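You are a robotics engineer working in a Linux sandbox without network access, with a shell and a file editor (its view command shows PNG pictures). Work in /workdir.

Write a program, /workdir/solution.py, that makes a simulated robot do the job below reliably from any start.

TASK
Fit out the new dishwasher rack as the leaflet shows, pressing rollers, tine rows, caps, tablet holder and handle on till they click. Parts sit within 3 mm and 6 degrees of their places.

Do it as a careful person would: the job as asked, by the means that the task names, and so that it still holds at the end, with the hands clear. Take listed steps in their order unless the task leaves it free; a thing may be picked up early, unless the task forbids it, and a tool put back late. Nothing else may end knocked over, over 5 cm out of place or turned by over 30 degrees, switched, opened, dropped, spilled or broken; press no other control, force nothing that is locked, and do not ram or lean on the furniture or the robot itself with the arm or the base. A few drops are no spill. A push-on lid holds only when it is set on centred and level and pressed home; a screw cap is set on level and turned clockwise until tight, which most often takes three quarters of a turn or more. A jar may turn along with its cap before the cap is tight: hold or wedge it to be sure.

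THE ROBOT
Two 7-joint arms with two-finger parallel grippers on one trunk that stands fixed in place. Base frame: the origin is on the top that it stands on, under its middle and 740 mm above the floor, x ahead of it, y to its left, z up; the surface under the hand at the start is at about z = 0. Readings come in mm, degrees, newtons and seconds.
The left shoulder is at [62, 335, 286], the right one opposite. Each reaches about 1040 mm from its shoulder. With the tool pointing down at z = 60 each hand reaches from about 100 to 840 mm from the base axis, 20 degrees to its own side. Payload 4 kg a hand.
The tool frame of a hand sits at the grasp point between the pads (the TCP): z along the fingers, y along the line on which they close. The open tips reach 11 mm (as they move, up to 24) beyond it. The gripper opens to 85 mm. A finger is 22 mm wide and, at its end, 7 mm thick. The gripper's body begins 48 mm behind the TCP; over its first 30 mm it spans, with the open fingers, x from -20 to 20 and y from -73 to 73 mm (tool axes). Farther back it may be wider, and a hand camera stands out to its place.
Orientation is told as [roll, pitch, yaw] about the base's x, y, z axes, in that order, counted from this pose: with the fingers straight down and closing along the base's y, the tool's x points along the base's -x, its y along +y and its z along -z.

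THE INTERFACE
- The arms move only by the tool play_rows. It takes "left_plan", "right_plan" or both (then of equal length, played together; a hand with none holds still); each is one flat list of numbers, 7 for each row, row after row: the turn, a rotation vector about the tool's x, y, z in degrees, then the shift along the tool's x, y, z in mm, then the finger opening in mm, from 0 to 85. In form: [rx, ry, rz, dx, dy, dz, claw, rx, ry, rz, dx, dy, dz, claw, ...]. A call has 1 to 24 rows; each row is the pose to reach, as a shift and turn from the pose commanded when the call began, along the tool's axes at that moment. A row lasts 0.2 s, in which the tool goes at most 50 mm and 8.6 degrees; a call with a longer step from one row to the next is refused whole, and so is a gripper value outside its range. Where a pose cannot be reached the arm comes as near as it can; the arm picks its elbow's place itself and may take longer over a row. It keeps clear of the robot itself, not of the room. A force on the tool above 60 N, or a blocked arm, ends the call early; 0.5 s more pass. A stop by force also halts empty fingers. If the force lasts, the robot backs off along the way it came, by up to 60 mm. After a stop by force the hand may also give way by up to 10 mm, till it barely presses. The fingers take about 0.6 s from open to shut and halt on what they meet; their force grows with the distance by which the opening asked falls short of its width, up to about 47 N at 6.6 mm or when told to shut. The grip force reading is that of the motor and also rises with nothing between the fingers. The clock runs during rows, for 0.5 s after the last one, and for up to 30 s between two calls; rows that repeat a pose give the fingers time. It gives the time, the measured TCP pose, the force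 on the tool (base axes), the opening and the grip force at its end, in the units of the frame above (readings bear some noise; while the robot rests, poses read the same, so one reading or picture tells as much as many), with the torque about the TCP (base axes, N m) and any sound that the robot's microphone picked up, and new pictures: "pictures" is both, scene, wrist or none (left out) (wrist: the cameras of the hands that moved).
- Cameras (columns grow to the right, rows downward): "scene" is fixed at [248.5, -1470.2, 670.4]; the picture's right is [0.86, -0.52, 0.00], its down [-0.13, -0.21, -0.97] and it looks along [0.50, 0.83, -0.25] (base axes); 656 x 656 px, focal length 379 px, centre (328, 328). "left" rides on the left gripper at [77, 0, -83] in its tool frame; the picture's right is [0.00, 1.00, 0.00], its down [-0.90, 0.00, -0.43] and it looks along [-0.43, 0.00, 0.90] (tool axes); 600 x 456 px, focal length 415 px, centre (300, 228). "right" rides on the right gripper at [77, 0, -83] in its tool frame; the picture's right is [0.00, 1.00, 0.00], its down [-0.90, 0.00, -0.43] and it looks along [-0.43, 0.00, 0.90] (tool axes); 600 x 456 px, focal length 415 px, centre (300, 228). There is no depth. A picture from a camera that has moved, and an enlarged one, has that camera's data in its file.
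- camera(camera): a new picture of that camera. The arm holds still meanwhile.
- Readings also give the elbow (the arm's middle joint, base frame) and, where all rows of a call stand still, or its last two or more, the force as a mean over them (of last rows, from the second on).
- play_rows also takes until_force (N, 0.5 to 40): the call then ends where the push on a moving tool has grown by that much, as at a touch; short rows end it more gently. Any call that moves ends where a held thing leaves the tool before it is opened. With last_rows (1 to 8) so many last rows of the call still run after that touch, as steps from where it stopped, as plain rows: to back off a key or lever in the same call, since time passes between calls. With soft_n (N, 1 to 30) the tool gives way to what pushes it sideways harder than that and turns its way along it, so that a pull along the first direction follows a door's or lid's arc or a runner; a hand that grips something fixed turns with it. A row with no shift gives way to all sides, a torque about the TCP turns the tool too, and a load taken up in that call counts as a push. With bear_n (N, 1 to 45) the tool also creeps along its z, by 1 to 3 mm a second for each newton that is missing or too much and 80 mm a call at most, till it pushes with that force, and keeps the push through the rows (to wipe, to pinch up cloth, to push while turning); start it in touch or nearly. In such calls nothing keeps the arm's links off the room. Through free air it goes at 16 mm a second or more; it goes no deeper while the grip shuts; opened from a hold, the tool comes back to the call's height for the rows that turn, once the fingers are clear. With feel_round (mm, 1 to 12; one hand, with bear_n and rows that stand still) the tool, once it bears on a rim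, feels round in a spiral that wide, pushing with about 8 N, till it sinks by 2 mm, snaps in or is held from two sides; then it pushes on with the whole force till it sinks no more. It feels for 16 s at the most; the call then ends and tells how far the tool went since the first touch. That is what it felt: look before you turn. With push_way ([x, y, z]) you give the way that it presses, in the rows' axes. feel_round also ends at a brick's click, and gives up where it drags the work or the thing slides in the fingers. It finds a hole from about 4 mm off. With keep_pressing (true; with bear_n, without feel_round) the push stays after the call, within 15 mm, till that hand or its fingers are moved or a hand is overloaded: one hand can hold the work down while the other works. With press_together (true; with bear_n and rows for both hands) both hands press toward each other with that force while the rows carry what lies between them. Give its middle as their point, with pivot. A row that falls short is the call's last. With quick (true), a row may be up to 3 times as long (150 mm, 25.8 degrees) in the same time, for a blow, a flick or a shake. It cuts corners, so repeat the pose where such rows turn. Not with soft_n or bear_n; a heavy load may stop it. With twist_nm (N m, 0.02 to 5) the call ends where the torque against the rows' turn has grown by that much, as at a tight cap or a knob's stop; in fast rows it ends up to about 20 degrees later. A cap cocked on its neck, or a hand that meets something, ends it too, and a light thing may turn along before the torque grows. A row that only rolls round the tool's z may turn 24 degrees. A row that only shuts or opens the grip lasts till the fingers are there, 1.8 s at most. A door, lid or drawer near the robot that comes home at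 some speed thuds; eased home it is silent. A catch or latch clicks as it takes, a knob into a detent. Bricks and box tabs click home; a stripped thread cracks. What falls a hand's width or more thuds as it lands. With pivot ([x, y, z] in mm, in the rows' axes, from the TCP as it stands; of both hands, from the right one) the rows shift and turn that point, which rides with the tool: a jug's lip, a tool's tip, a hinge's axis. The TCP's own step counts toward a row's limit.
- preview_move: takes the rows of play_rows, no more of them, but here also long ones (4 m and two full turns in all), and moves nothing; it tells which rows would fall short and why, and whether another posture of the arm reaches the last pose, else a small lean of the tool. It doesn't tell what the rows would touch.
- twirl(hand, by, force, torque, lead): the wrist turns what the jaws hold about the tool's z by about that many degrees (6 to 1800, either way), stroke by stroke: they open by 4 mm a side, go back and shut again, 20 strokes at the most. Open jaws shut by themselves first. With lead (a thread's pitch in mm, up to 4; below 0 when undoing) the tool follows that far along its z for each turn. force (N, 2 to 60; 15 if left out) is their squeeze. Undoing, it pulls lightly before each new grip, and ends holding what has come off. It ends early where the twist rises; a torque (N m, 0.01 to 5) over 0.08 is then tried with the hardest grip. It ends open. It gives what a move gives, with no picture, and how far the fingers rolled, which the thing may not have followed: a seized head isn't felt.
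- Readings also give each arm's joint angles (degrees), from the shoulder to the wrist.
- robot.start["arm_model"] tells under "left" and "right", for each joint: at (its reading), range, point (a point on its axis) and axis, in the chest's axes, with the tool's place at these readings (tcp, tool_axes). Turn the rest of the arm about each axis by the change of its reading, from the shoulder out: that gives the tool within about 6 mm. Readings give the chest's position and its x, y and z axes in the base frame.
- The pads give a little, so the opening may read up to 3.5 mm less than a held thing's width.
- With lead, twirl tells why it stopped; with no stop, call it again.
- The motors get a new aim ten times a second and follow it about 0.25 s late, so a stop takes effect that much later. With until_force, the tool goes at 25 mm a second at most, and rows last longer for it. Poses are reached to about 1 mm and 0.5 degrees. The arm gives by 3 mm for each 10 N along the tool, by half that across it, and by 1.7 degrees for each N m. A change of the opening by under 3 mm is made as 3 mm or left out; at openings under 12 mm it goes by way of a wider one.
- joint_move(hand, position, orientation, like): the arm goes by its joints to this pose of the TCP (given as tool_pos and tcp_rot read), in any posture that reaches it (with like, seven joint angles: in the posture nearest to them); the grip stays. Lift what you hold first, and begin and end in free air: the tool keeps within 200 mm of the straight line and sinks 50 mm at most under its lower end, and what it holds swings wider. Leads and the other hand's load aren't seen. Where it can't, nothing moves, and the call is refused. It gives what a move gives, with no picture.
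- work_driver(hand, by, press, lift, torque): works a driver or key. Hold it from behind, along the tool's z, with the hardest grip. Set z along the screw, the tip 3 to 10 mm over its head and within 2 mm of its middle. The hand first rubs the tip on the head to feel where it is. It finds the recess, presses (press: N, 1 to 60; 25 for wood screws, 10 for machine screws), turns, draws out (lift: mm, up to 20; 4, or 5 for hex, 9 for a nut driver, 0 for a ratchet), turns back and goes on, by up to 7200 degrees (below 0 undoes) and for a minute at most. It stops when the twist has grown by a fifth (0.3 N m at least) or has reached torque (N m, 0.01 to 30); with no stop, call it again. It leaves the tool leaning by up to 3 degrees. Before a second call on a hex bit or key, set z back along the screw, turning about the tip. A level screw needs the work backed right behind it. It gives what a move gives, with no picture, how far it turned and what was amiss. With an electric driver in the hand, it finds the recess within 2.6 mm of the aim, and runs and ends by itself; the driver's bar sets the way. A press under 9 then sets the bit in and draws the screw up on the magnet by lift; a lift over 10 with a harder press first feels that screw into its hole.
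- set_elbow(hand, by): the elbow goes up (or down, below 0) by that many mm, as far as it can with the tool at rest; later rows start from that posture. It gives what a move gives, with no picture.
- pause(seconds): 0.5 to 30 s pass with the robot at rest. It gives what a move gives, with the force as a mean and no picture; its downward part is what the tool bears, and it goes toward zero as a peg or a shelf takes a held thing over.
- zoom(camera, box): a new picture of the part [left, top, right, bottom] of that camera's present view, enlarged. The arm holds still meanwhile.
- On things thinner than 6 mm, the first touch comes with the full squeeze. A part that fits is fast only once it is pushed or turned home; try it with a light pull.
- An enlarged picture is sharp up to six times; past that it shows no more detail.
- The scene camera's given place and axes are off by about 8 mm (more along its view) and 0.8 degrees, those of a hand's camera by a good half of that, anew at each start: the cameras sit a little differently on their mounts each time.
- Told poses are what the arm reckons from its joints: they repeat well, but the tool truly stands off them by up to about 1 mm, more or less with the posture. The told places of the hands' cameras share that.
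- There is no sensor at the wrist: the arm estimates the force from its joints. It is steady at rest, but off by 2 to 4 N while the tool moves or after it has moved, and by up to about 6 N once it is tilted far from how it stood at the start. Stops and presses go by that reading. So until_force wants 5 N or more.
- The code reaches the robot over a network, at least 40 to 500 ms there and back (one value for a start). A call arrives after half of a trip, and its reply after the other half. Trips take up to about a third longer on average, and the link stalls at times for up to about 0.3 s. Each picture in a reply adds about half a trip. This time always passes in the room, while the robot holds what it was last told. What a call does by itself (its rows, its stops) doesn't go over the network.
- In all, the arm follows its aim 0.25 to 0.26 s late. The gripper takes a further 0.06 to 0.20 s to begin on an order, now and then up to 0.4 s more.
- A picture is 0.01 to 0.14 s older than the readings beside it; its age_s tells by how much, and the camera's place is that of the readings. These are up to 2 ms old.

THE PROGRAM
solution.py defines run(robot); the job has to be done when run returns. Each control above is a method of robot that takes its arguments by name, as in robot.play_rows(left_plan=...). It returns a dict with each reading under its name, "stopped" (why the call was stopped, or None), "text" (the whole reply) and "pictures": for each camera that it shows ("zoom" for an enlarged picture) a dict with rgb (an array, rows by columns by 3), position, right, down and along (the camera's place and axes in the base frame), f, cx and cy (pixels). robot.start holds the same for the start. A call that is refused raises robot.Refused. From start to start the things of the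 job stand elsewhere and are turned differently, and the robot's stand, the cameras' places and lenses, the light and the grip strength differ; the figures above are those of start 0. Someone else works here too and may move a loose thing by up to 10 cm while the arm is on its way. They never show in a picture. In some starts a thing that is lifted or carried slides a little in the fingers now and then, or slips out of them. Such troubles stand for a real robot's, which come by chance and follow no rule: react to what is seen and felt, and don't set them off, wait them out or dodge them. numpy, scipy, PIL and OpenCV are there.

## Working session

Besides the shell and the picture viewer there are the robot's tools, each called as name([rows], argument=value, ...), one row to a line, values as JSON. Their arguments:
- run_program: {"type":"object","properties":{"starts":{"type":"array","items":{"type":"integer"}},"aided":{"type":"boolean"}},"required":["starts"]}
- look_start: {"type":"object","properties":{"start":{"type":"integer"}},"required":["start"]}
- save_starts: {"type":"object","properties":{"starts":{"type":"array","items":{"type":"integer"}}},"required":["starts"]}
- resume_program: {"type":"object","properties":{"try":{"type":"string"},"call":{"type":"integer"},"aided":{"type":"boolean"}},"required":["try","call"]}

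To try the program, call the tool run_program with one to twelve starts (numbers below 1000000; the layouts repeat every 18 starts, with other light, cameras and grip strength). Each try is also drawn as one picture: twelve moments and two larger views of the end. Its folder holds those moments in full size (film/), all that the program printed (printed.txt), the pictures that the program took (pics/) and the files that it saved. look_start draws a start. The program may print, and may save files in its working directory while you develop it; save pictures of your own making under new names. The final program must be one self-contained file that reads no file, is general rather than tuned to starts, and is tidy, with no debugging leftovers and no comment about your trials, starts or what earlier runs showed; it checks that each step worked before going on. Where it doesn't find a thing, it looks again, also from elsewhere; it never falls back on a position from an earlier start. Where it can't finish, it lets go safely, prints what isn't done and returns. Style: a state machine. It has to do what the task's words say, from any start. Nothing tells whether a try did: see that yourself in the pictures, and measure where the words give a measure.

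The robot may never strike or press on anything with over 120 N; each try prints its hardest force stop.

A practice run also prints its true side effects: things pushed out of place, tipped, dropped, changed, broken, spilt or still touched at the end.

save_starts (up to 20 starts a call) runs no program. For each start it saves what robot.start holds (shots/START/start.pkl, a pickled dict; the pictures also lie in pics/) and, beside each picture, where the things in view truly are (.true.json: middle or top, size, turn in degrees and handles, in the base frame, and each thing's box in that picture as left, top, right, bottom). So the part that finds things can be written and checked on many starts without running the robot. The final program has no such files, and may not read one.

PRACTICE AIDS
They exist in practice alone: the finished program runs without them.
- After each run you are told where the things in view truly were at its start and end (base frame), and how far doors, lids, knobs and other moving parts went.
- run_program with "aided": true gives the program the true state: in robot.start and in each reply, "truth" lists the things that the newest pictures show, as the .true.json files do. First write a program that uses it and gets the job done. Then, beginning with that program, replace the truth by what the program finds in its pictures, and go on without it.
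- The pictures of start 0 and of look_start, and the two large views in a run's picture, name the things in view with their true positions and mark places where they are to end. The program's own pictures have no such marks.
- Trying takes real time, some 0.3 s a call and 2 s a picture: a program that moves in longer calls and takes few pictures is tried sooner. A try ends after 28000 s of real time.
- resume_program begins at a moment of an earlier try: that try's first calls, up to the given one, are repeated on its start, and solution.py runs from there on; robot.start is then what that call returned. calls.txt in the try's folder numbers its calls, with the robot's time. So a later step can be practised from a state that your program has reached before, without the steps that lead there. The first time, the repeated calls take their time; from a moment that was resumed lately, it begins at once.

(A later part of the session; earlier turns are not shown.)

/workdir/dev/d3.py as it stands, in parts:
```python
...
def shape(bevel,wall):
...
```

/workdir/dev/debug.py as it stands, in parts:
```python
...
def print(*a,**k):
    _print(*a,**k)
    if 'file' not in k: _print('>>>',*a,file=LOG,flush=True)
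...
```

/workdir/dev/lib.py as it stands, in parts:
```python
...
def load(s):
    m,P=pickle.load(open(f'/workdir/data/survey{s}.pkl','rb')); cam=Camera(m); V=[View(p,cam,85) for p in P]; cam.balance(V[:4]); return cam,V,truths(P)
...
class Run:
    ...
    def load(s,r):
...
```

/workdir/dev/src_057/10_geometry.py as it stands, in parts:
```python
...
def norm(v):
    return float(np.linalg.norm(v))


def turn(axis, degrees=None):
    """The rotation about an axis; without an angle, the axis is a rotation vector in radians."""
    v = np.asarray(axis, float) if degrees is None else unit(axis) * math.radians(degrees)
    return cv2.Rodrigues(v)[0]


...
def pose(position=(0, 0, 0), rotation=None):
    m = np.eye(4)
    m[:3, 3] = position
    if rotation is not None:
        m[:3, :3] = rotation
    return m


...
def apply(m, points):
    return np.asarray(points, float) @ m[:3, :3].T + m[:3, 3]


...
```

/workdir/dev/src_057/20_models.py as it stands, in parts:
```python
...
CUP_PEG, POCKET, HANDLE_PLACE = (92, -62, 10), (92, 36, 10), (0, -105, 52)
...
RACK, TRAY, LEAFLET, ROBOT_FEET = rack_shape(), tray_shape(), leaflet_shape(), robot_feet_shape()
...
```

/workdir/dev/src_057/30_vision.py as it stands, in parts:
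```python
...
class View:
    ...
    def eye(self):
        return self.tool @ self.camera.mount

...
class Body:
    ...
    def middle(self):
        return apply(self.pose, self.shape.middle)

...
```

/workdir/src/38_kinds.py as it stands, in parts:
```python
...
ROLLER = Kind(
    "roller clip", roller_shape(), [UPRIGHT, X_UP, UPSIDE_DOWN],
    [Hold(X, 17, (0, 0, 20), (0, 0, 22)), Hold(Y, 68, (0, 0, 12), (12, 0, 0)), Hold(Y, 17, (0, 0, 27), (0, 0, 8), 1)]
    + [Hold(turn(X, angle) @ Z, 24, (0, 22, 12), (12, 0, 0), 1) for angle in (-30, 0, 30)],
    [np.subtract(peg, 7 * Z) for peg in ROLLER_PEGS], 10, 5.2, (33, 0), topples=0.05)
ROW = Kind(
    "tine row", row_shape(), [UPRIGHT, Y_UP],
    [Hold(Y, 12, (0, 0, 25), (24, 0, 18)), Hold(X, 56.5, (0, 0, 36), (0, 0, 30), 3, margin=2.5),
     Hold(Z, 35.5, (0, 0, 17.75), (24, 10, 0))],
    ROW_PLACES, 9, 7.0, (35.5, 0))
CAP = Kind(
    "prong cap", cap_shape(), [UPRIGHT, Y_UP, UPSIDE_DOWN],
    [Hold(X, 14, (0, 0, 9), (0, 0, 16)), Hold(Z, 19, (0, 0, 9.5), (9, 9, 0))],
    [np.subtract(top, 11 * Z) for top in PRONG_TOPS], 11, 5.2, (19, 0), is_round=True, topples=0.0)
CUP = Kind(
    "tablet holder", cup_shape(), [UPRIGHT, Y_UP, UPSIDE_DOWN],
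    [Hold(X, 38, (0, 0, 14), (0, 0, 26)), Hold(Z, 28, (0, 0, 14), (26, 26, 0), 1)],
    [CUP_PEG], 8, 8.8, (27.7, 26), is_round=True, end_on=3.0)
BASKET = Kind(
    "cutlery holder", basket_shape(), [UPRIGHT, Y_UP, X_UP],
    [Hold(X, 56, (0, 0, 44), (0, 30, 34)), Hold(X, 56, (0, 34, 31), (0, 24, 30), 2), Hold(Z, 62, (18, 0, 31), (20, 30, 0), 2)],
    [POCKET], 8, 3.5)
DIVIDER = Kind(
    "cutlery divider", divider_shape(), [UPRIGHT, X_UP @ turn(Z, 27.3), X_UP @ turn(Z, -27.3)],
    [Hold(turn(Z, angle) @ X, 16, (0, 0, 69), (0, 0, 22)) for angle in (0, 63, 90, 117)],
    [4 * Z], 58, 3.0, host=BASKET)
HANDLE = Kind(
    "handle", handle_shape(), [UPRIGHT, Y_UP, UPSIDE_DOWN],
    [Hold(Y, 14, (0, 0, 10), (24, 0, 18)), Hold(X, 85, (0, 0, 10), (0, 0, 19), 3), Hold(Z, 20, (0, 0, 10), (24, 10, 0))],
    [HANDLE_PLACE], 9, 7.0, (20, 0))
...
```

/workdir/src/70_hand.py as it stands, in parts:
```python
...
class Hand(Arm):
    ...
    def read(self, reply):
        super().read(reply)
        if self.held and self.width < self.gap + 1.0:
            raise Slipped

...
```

View /tmp/s.png

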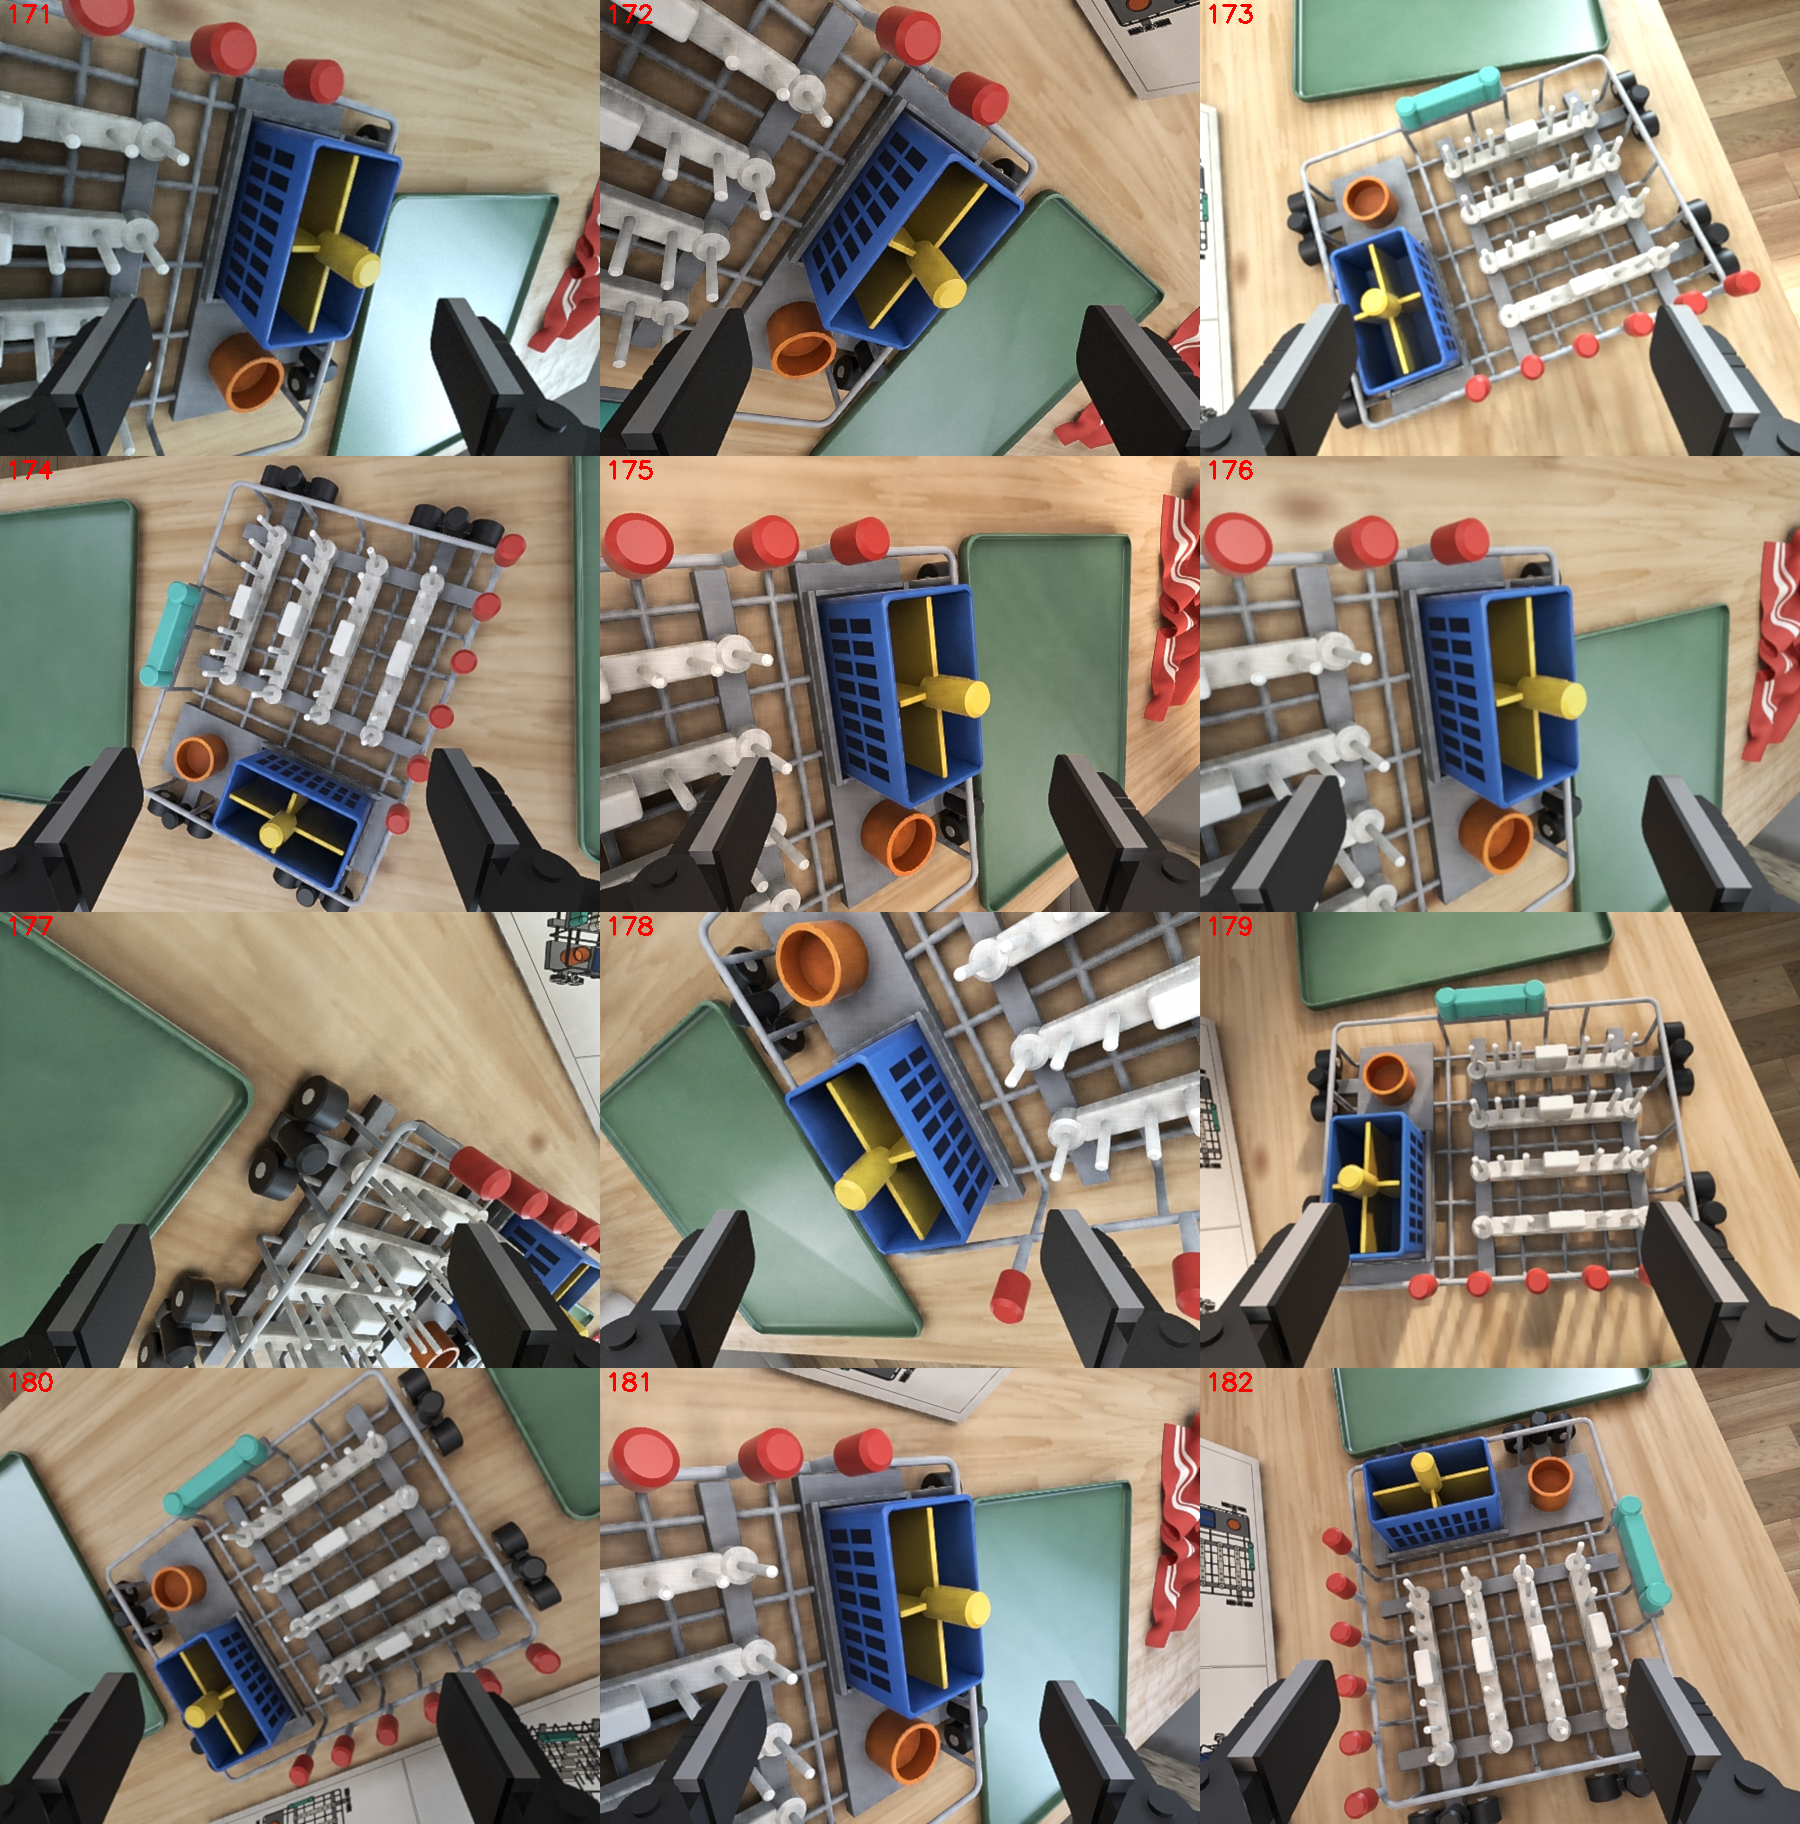

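View /workdir/runs/058_start182/film.png

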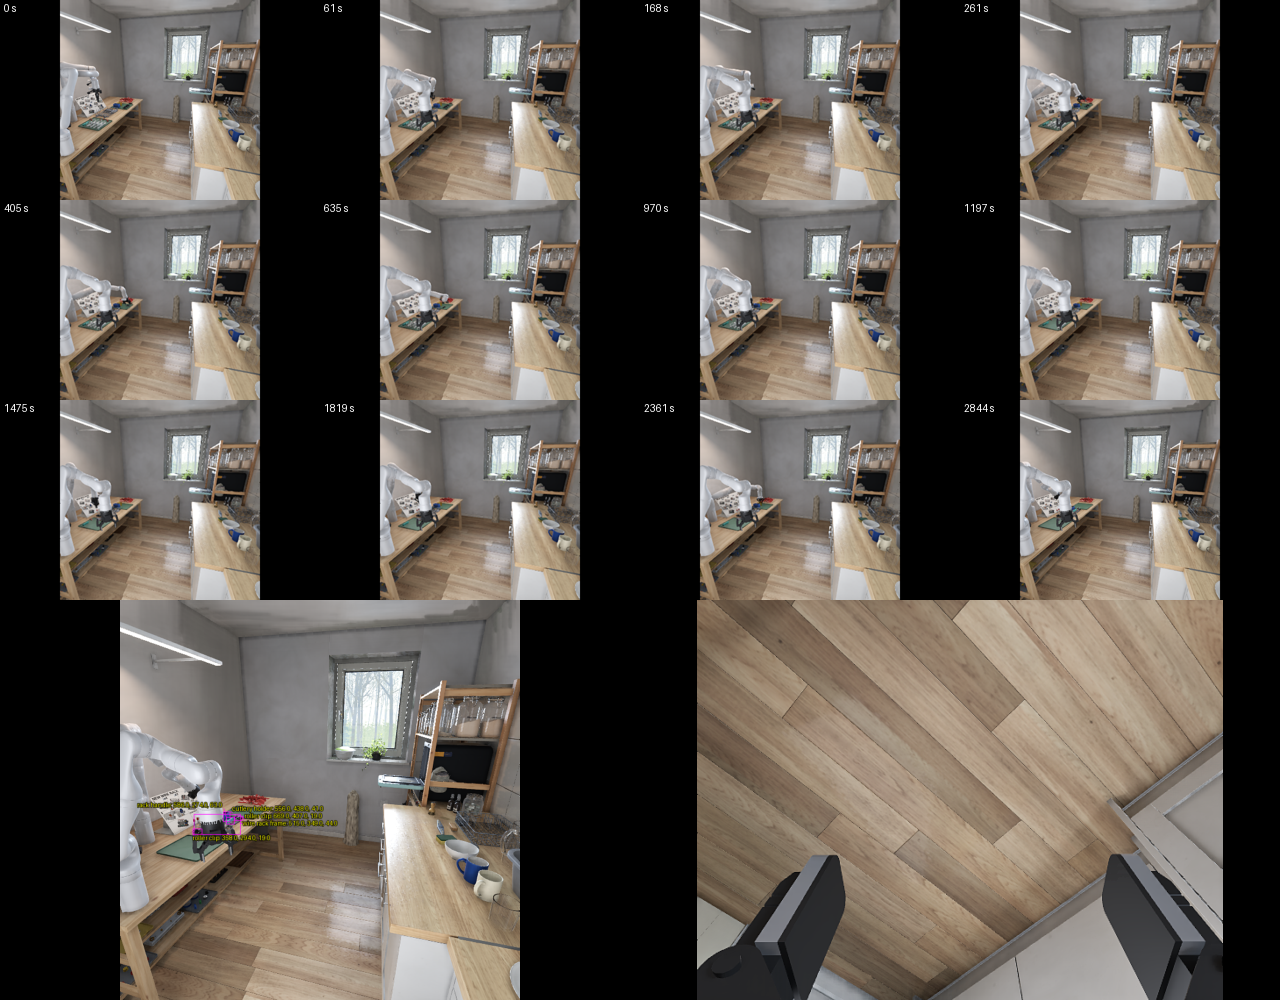

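```bash
cd /workdir && cat > /tmp/m.py <<'E'
exec(open('/workdir/dev/lib.py').read())
D={
171:"R 449 397 44 38;b 499 484 41 38;d 499 484 55 40;t 372 422 36 -142;t 399 388 36 -142;t 426 353 36 -142;t 453 319 36 38;r 288 356 19 -142;r 608 440 19 38;r 527 544 19 38;c 421 510 87 0;c 368 468 87 0;c 395 489 87 0;u 559 406 25 0",
172:"R 500 338 44 48;b 533 431 41 48;d 532 432 55 -132;t 419 350 36 48;t 452 321 36 -132;t 485 291 36 48;t 518 262 36 48;h 577 270 63 48;r 446 182 19 49;r 348 270 19 49;r 649 409 19 -132;r 551 497 19 -131;c 453 445 87 0;c 430 419 87 0;u 606 367 24 0",
173:"R 535 330 44 143;b 440 356 41 143;d 440 356 55 142;t 529 248 36 -37;t 556 283 36 143;t 582 318 36 143;t 609 353 36 143;h 597 411 63 -37;r 694 288 19 142;r 614 183 19 142;r 453 473 19 -38;r 373 368 19 143;c 513 213 87 0;c 567 171 87 0;c 540 192 87 0;c 432 275 87 0",
174:"R 529 338 44 115;b 456 405 41 -65;d 456 405 55 115;t 566 306 36 115;t 606 325 36 115;t 526 287 36 -65;t 486 269 36 -65;h 622 382 63 115;r 651 228 19 115;r 532 172 19 115;r 522 503 19 -64;r 402 447 19 -65;c 412 336 87 0;c 427 306 87 0;c 485 183 87 0;c 441 275 87 0",
175:"R 504 354 44 45;b 542 446 41 46;d 543 448 55 46;t 455 339 36 45;t 486 308 36 45;t 518 277 36 45;t 424 370 36 -135;h 577 282 63 45;r 349 294 19 46;r 656 417 19 -135;r 562 510 19 -132;c 438 439 87 0;c 462 463 87 0;c 414 414 87 0;u 611 377 24 0",
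176:"R 468 401 44 45;b 507 492 41 44;d 507 493 55 -136;t 419 386 36 -135;t 450 355 36 45;t 480 324 36 45;t 388 418 36 -135;h 540 327 63 45;r 404 248 19 44;r 528 556 19 -136;r 621 462 19 44;c 427 510 87 0;c 403 486 87 0;c 379 462 87 0;u 575 422 25 0",
177:"R 465 382 44 52;b 492 478 41 52;d 492 479 55 53;t 384 387 36 -128;t 419 361 36 52;t 454 334 36 52;t 488 307 36 52;h 547 319 63 52;r 423 222 19 53;r 319 302 19 -128;r 608 463 19 -128;c 327 376 87 0;c 390 457 87 0;c 307 349 87 0;c 348 403 87 0;c 369 430 87 0",
178:"R 489 362 44 -135;b 452 271 41 -135;d 452 271 55 46;t 569 346 36 45;t 538 377 36 -135;t 507 408 36 -135;t 475 439 36 -135;h 416 434 63 -135;r 550 515 19 -135;r 644 423 19 -135;r 337 299 19 -136;r 431 206 19 -135;c 531 254 87 0;c 579 302 87 0;u 382 339 24 0",
179:"R 512 333 44 125;b 428 386 41 -55;d 427 387 55 125;t 518 282 36 125;t 554 307 36 125;t 482 257 36 -55;t 590 333 36 125;h 596 392 63 125;r 651 245 19 125;r 543 169 19 125;r 477 494 19 -56;r 369 419 19 125;c 436 256 87 0;c 417 284 87 0;c 475 200 87 0;c 456 228 87 0",
180:"R 464 391 44 48;b 499 485 41 48;d 500 486 55 48;t 416 374 36 48;t 449 344 36 48;t 481 315 36 48;t 384 404 36 -132;h 540 322 63 -132;r 409 236 19 47;r 312 324 19 -132;r 614 461 19 -132;r 516 549 19 48;c 372 448 87 0;c 304 372 87 0;c 395 473 87 0;c 418 498 87 0",
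181:"R 492 371 44 46;b 529 463 41 46;d 529 464 55 45;t 443 356 36 46;t 475 325 36 46;t 506 294 36 46;t 412 387 36 -134;h 566 299 63 -134;r 432 218 19 46;r 337 310 19 -134;r 644 435 19 -134;r 550 528 19 45;c 450 480 87 0;c 426 455 87 0;c 402 431 87 0;u 599 395 24 0",
182:"R 515 349 44 43;b 556 438 41 43;d 556 438 55 44;t 435 368 36 -137;t 466 336 36 43;t 496 304 36 43;t 526 272 36 43;h 586 274 63 43;r 448 198 19 43;r 358 294 19 43;r 669 407 19 -136;r 579 503 19 -135;c 353 342 87 0;c 477 459 87 0;c 452 436 87 0;c 403 389 87 0"}
K=dict(b=BASKET,d=DIVIDER,t=ROW,h=HANDLE,r=ROLLER,c=CAP,u=CUP)
print('rack middle',RACK.middle)
for s,txt in D.items():
    it=[x.split() for x in txt.split(';')]; R=np.array(it[0][1:],float)
    def errs(dyaw):
        A=turn(Z,R[3]+dyaw); out=[]
        for n,*v in it[1:]:
            v=np.array(v,float); k=K[n]; rel=(v[:3]-R[:3])@A+[*RACK.middle[:2],44]
            seats=[apply((pose(POCKET) if k.host else np.eye(4))@q,k.shape.middle) for q in k.seats]
            out.append((min(norm(rel-q) for q in seats),n,0 if k.is_round else abs((v[3]-R[3]+90)%180-90)))
        return out
    e=min((errs(d) for d in np.arange(-.5,.51,.1)),key=lambda o:sum(x[0]**2 for x in o))
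    print(s,len(e),'worst %.1f mm (%s)'%max(e)[:2],'worst turn %.0f'%max(x[2] for x in e))
E
python3 /tmp/m.py; for s in 171 172 175 176 177 178 181; do echo $s; grep -v "^$" runs/058_start$s/calls.txt | tail -3 | cut -c1-150; done; python3 - <<'E'
import glob,cv2,numpy as np,json
ims=[]
for s in (171,172,175,176,177,178,181):
    fs=sorted(glob.glob(f'/workdir/runs/058_start{s}/pics/*_left.png'),key=lambda f:int(f.split('/')[-1].split('_')[0]))
    f=[f for f in fs if json.load(open(f[:-3]+'json'))['position'][2]>310][-1]
    im=cv2.imread(f); cv2.putText(im,f'{s} (-{len(fs)-fs.index(f)})',(5,22),0,.8,(0,0,255),2); ims.append(im)
while len(ims)%3: ims.append(np.zeros_like(ims[0]))
cv2.imwrite('/tmp/s.png',np.vstack([np.hstack(ims[i:i+3]) for i in range(0,len(ims),3)]))
E
```

```text
rack middle [ 0.  -2.5 44. ]
171 13 worst 1.8 mm (r) worst turn 2
172 14 worst 1.3 mm (b) worst turn 1
173 15 worst 1.5 mm (d) worst turn 1
174 15 worst 1.0 mm (d) worst turn 1
175 14 worst 2.2 mm (d) worst turn 3
176 14 worst 1.6 mm (u) worst turn 1
177 15 worst 1.6 mm (d) worst turn 1
178 14 worst 1.6 mm (d) worst turn 1
179 15 worst 1.0 mm (d) worst turn 1
180 15 worst 2.8 mm (d) worst turn 1
181 15 worst 1.1 mm (r) worst turn 1
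182 15 worst 2.2 mm (d) worst turn 2
171
1245 2481.8 s play_rows
1246 2482.0 s camera
1247 2484.3 s play_rows
172
1202 2766.2 s joint_move
1203 2766.7 s camera
1204 2768.9 s play_rows
175
1416 2718.0 s play_rows
1417 2718.1 s camera
1418 2720.0 s play_rows
176
1293 2705.2 s play_rows
1294 2705.5 s camera
1295 2707.7 s play_rows
177
1452 3108.0 s play_rows
1453 3108.2 s camera
1454 3111.1 s play_rows
178
1375 2732.1 s joint_move
1376 2732.2 s camera
1377 2734.3 s play_rows
181
1329 2575.0 s play_rows
1330 2575.1 s camera
1331 2577.1 s play_rows
```

View /tmp/s.png

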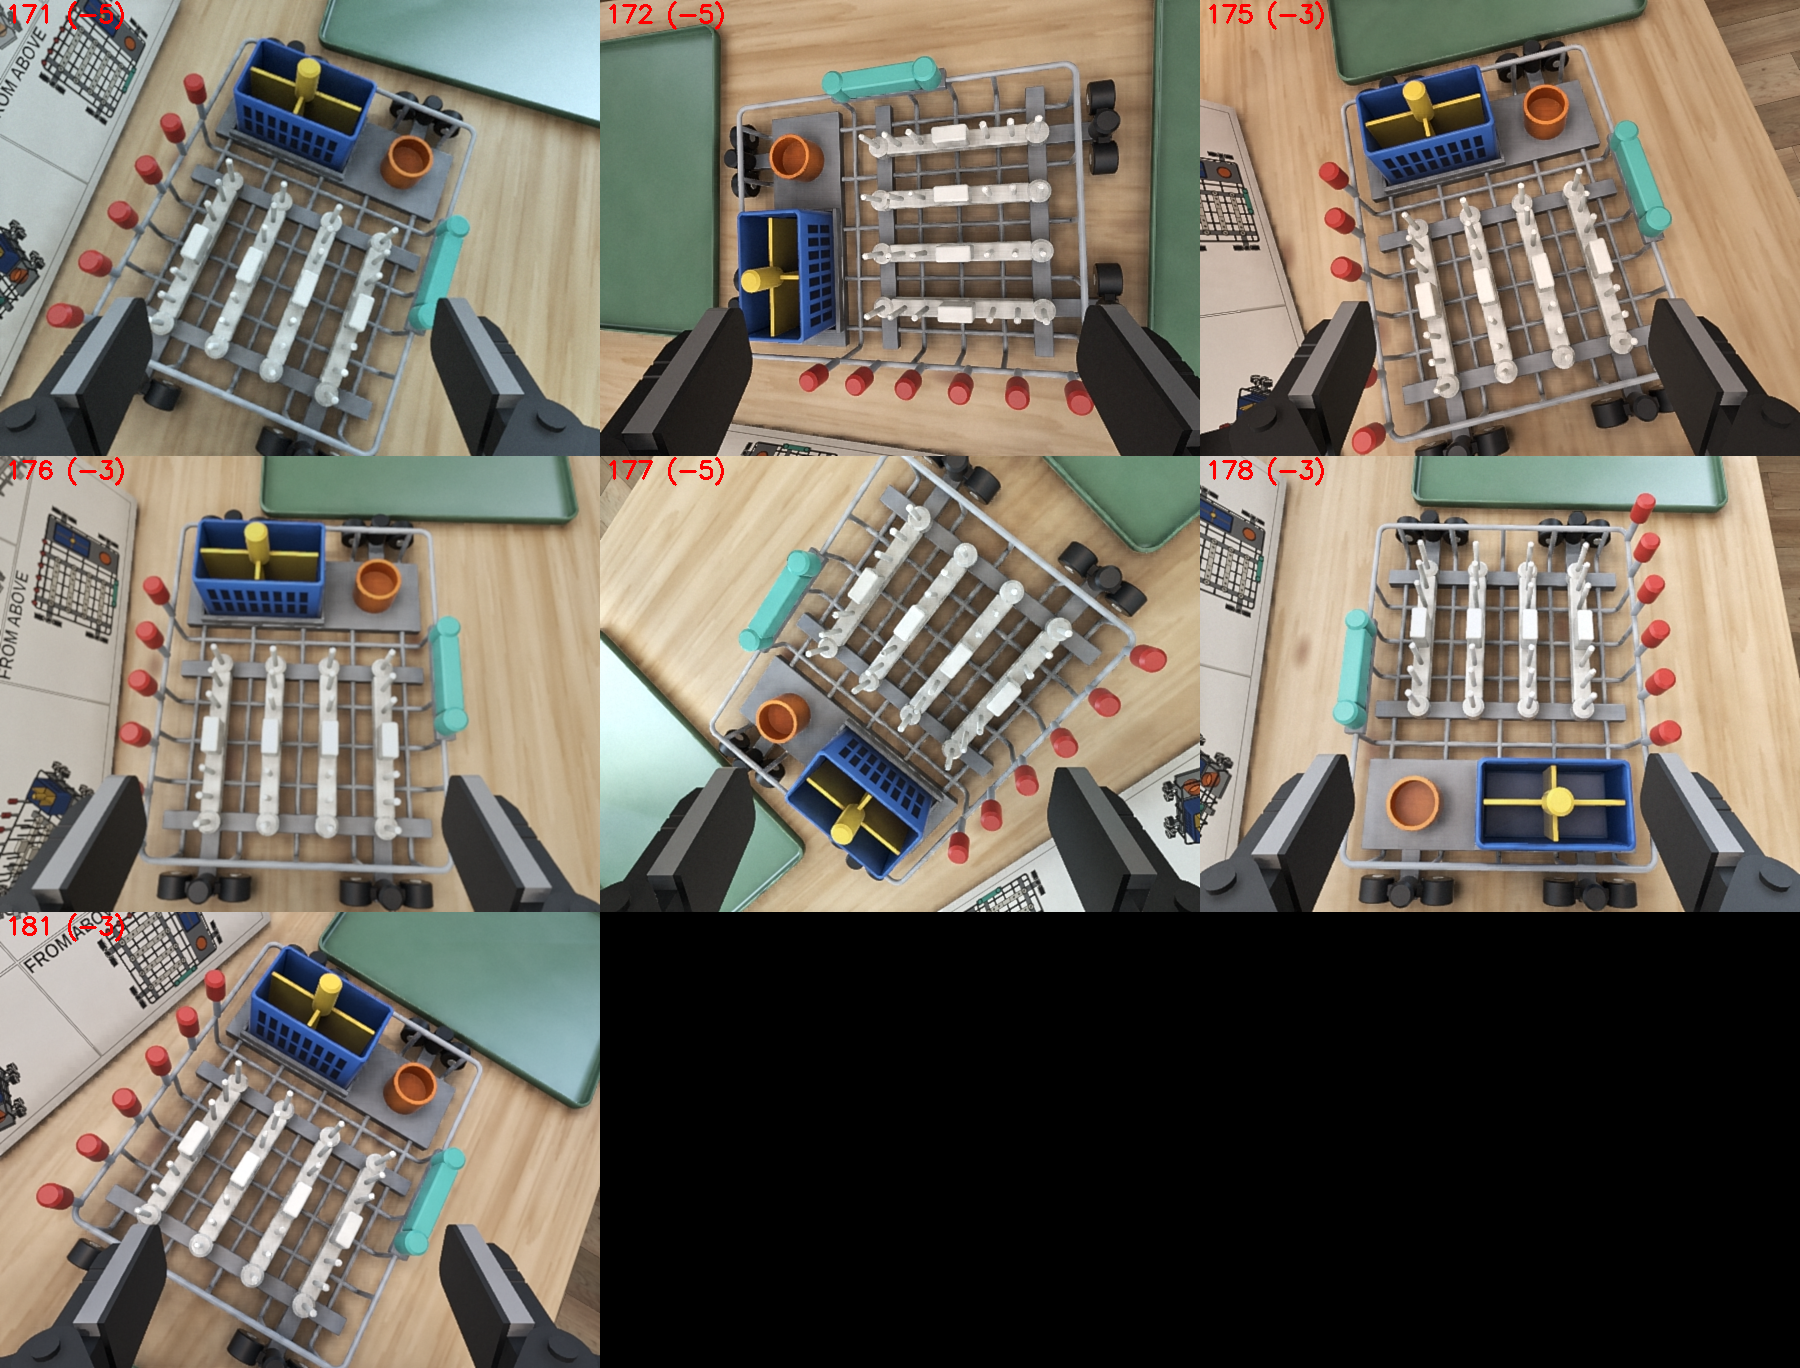

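```bash
cd /workdir && cat >> /tmp/m.py <<'E'
from scipy.optimize import least_squares
print()
B=[]
for s,txt in D.items():
    it=[x.split() for x in txt.split(';')]; R=np.array(it[0][1:],float)
    def rel(p,v): return ((np.array(v[:3],float)-[p[0],p[1],0])@turn(Z,p[2]))[:2]+RACK.middle[:2]
    def off(p,n,v):
        k=K[n]; r=rel(p,v)
        return min((r-apply((pose(POCKET) if k.host else np.eye(4))@q,k.shape.middle)[:2] for q in k.seats),key=norm)
    f=lambda p:np.concatenate([off(p,n,v) for n,*v in it[1:] if n not in 'bd']+[p[:2]-R[:2]])
    p=least_squares(f,[R[0],R[1],R[3]]).x
    b,d=(off(p,n,v) for n,*v in it[1:3]); B.append(np.r_[b,d])
    print(s,'rms %.2f'%np.sqrt((f(p)**2).mean()),'basket',b.round(1),'divider',d.round(1),'%.1f'%norm(d),'div-basket',(d-b).round(1))
print(np.mean(B,0).round(2),np.std(B,0).round(2))
E
python3 /tmp/m.py | tail -14; grep -n "POCKET" -B1 -A4 src/20_models.py | head -80; grep -n "def basket_shape" -A28 src/20_models.py
```

```text
171 rms 0.32 basket [ 1.1 -0.1] divider [ 1.1 -0.1] 1.1 div-basket [0. 0.]
172 rms 0.24 basket [-0.8 -0.9] divider [-0.7  0.6] 0.9 div-basket [0.1 1.4]
173 rms 0.21 basket [-0.8 -1.4] divider [-0.8 -1.4] 1.6 div-basket [0. 0.]
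174 rms 0.26 basket [-0.7 -0.7] divider [-0.7 -0.7] 1.0 div-basket [0. 0.]
175 rms 0.24 basket [ 0.3 -0.7] divider [2.4 0. ] 2.4 div-basket [2.1 0.7]
176 rms 0.31 basket [ 0.1 -0.7] divider [0.8 0. ] 0.8 div-basket [0.7 0.7]
177 rms 0.34 basket [ 0.9 -0.7] divider [ 1.7 -0.1] 1.7 div-basket [0.8 0.6]
178 rms 0.27 basket [-1.  -0.6] divider [-1.  -0.6] 1.2 div-basket [0. 0.]
179 rms 0.22 basket [-0.5  0.3] divider [0.9 0.5] 1.0 div-basket [1.4 0.2]
180 rms 0.29 basket [ 0.9 -0.8] divider [ 2.3 -0.8] 2.4 div-basket [ 1.4 -0.1]
181 rms 0.27 basket [-0.5 -0.3] divider [0.2 0.4] 0.4 div-basket [0.7 0.7]
182 rms 0.27 basket [-1.1 -1.7] divider [-1.1 -1.7] 2.0 div-basket [0. 0.]
[-0.19 -0.69  0.41 -0.34] [0.76 0.5  1.23 0.7 ]
7-PRONG_TOPS = [(-122 + 34 * k, 104, 88) for k in range(6)]
8:CUP_PEG, POCKET, HANDLE_PLACE = (92, -62, 10), (92, 36, 10), (0, -105, 52)
9-TRAY_SIZE, TRAY_FLOOR, TRAY_RIM, TRAY_WALL = np.array([248.0, 308.0]), 4.0, 12.7, 4.0
10-LEAFLET_SIZE, LEAFLET_LEAN = (410.0, 294.0), 26.0
11-BENCH_AXES = turn(Z, 45)
12-ALONG, ACROSS = BENCH_AXES[:, 0], BENCH_AXES[:, 1]
--
29-    for side in (-1, 1):
30:        s.box((POCKET[0] + side * 30.85, POCKET[1], 14), (3.2, 108.4, 8))
31:        s.box((POCKET[0], POCKET[1] + side * 52.6, 14), (58.5, 3.2, 8))
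32-        s.post(np.add(HANDLE_PLACE, side * 34 * X), 4, 9, 1)
33-        s.rod((-126, side * 104, 48), (126, side * 104, 48), 2.1)
34-        s.rod((side * 132, -98, 48), (side * 132, 98, 48), 2.1)
35-    for x, y, z in PRONG_TOPS:
121:def basket_shape():
122-    s = Shape("blue", 3.0)
123-    s.box((0, 0, 31), (56, 100, 62), 1.3, corner=4)
124-    s.mark((0, 0, 62), Z, 26.5, True)
125-    s.mark((0, 0, 0), -Z, 26.5, False)
126-    shell = Shape("blue", 12.0)
127-    shell.box((0, 0, 2), (56, 100, 4))
128-    for side in (-1, 1):
129-        s.add_edge((side * 25, 0, 62) + spaced(-44, 44, 3)[:, None] * Y, Y, Z, Z)
130-        s.add_edge((0, side * 47, 62) + spaced(-22, 22, 3)[:, None] * X, X, Z, Z)
131-        shell.box((side * 26.5, 0, 31), (3, 100, 62))
132-        shell.box((0, side * 48.5, 31), (56, 3, 62))
133-    return s.finish(shell=shell)
134-
135-
136-def divider_shape():
137-    s = Shape("yellow", 3.0)
138-    s.box((0, 0, 27.5), (3, 91, 55), 0.5)
139-    s.box((0, 0, 27.5), (47, 3, 55), 0.5)
140-    s.post((0, 0, 53), 8, 29, 2)
141-    return s.finish()
142-
143-
144-def handle_shape():
145-    s = Shape("teal", 2.0)
146-    s.box((0, 0, 10), (56, 14, 20), 1.2)
147-    for side in (-1, 1):
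148-        s.post((side * 34, 0, 0), 8.5, 22, 2)
149-        s.mark((side * 34, 0, 0), -Z, 5.0, True)
```

```bash
cd /workdir && cmp solution.py dev/final_058.py && grep -n -i "truth\|open(\|pickle\|imwrite\|debug\|trial\|start [0-9]\|TODO\|sleep" solution.py; grep -n "print(" solution.py; grep -n "#" solution.py | grep -v "# -----"
```

```text
1891:        print(f"{self.kind.name}: {what}" if self.open_seats else what)
2270:        print(f"fitted a {self.kind.name}")
2289:                print(f"a {part.kind.name} is no longer on its seat")
2313:        print("not fitted: " + ", ".join(left) if left else "the rack is fitted out")
2325:            print(f"stopping: {reason}")
492:# For each colour: the ranges of log(red / green), log(green / blue) and brightness, each with soft ends.
```

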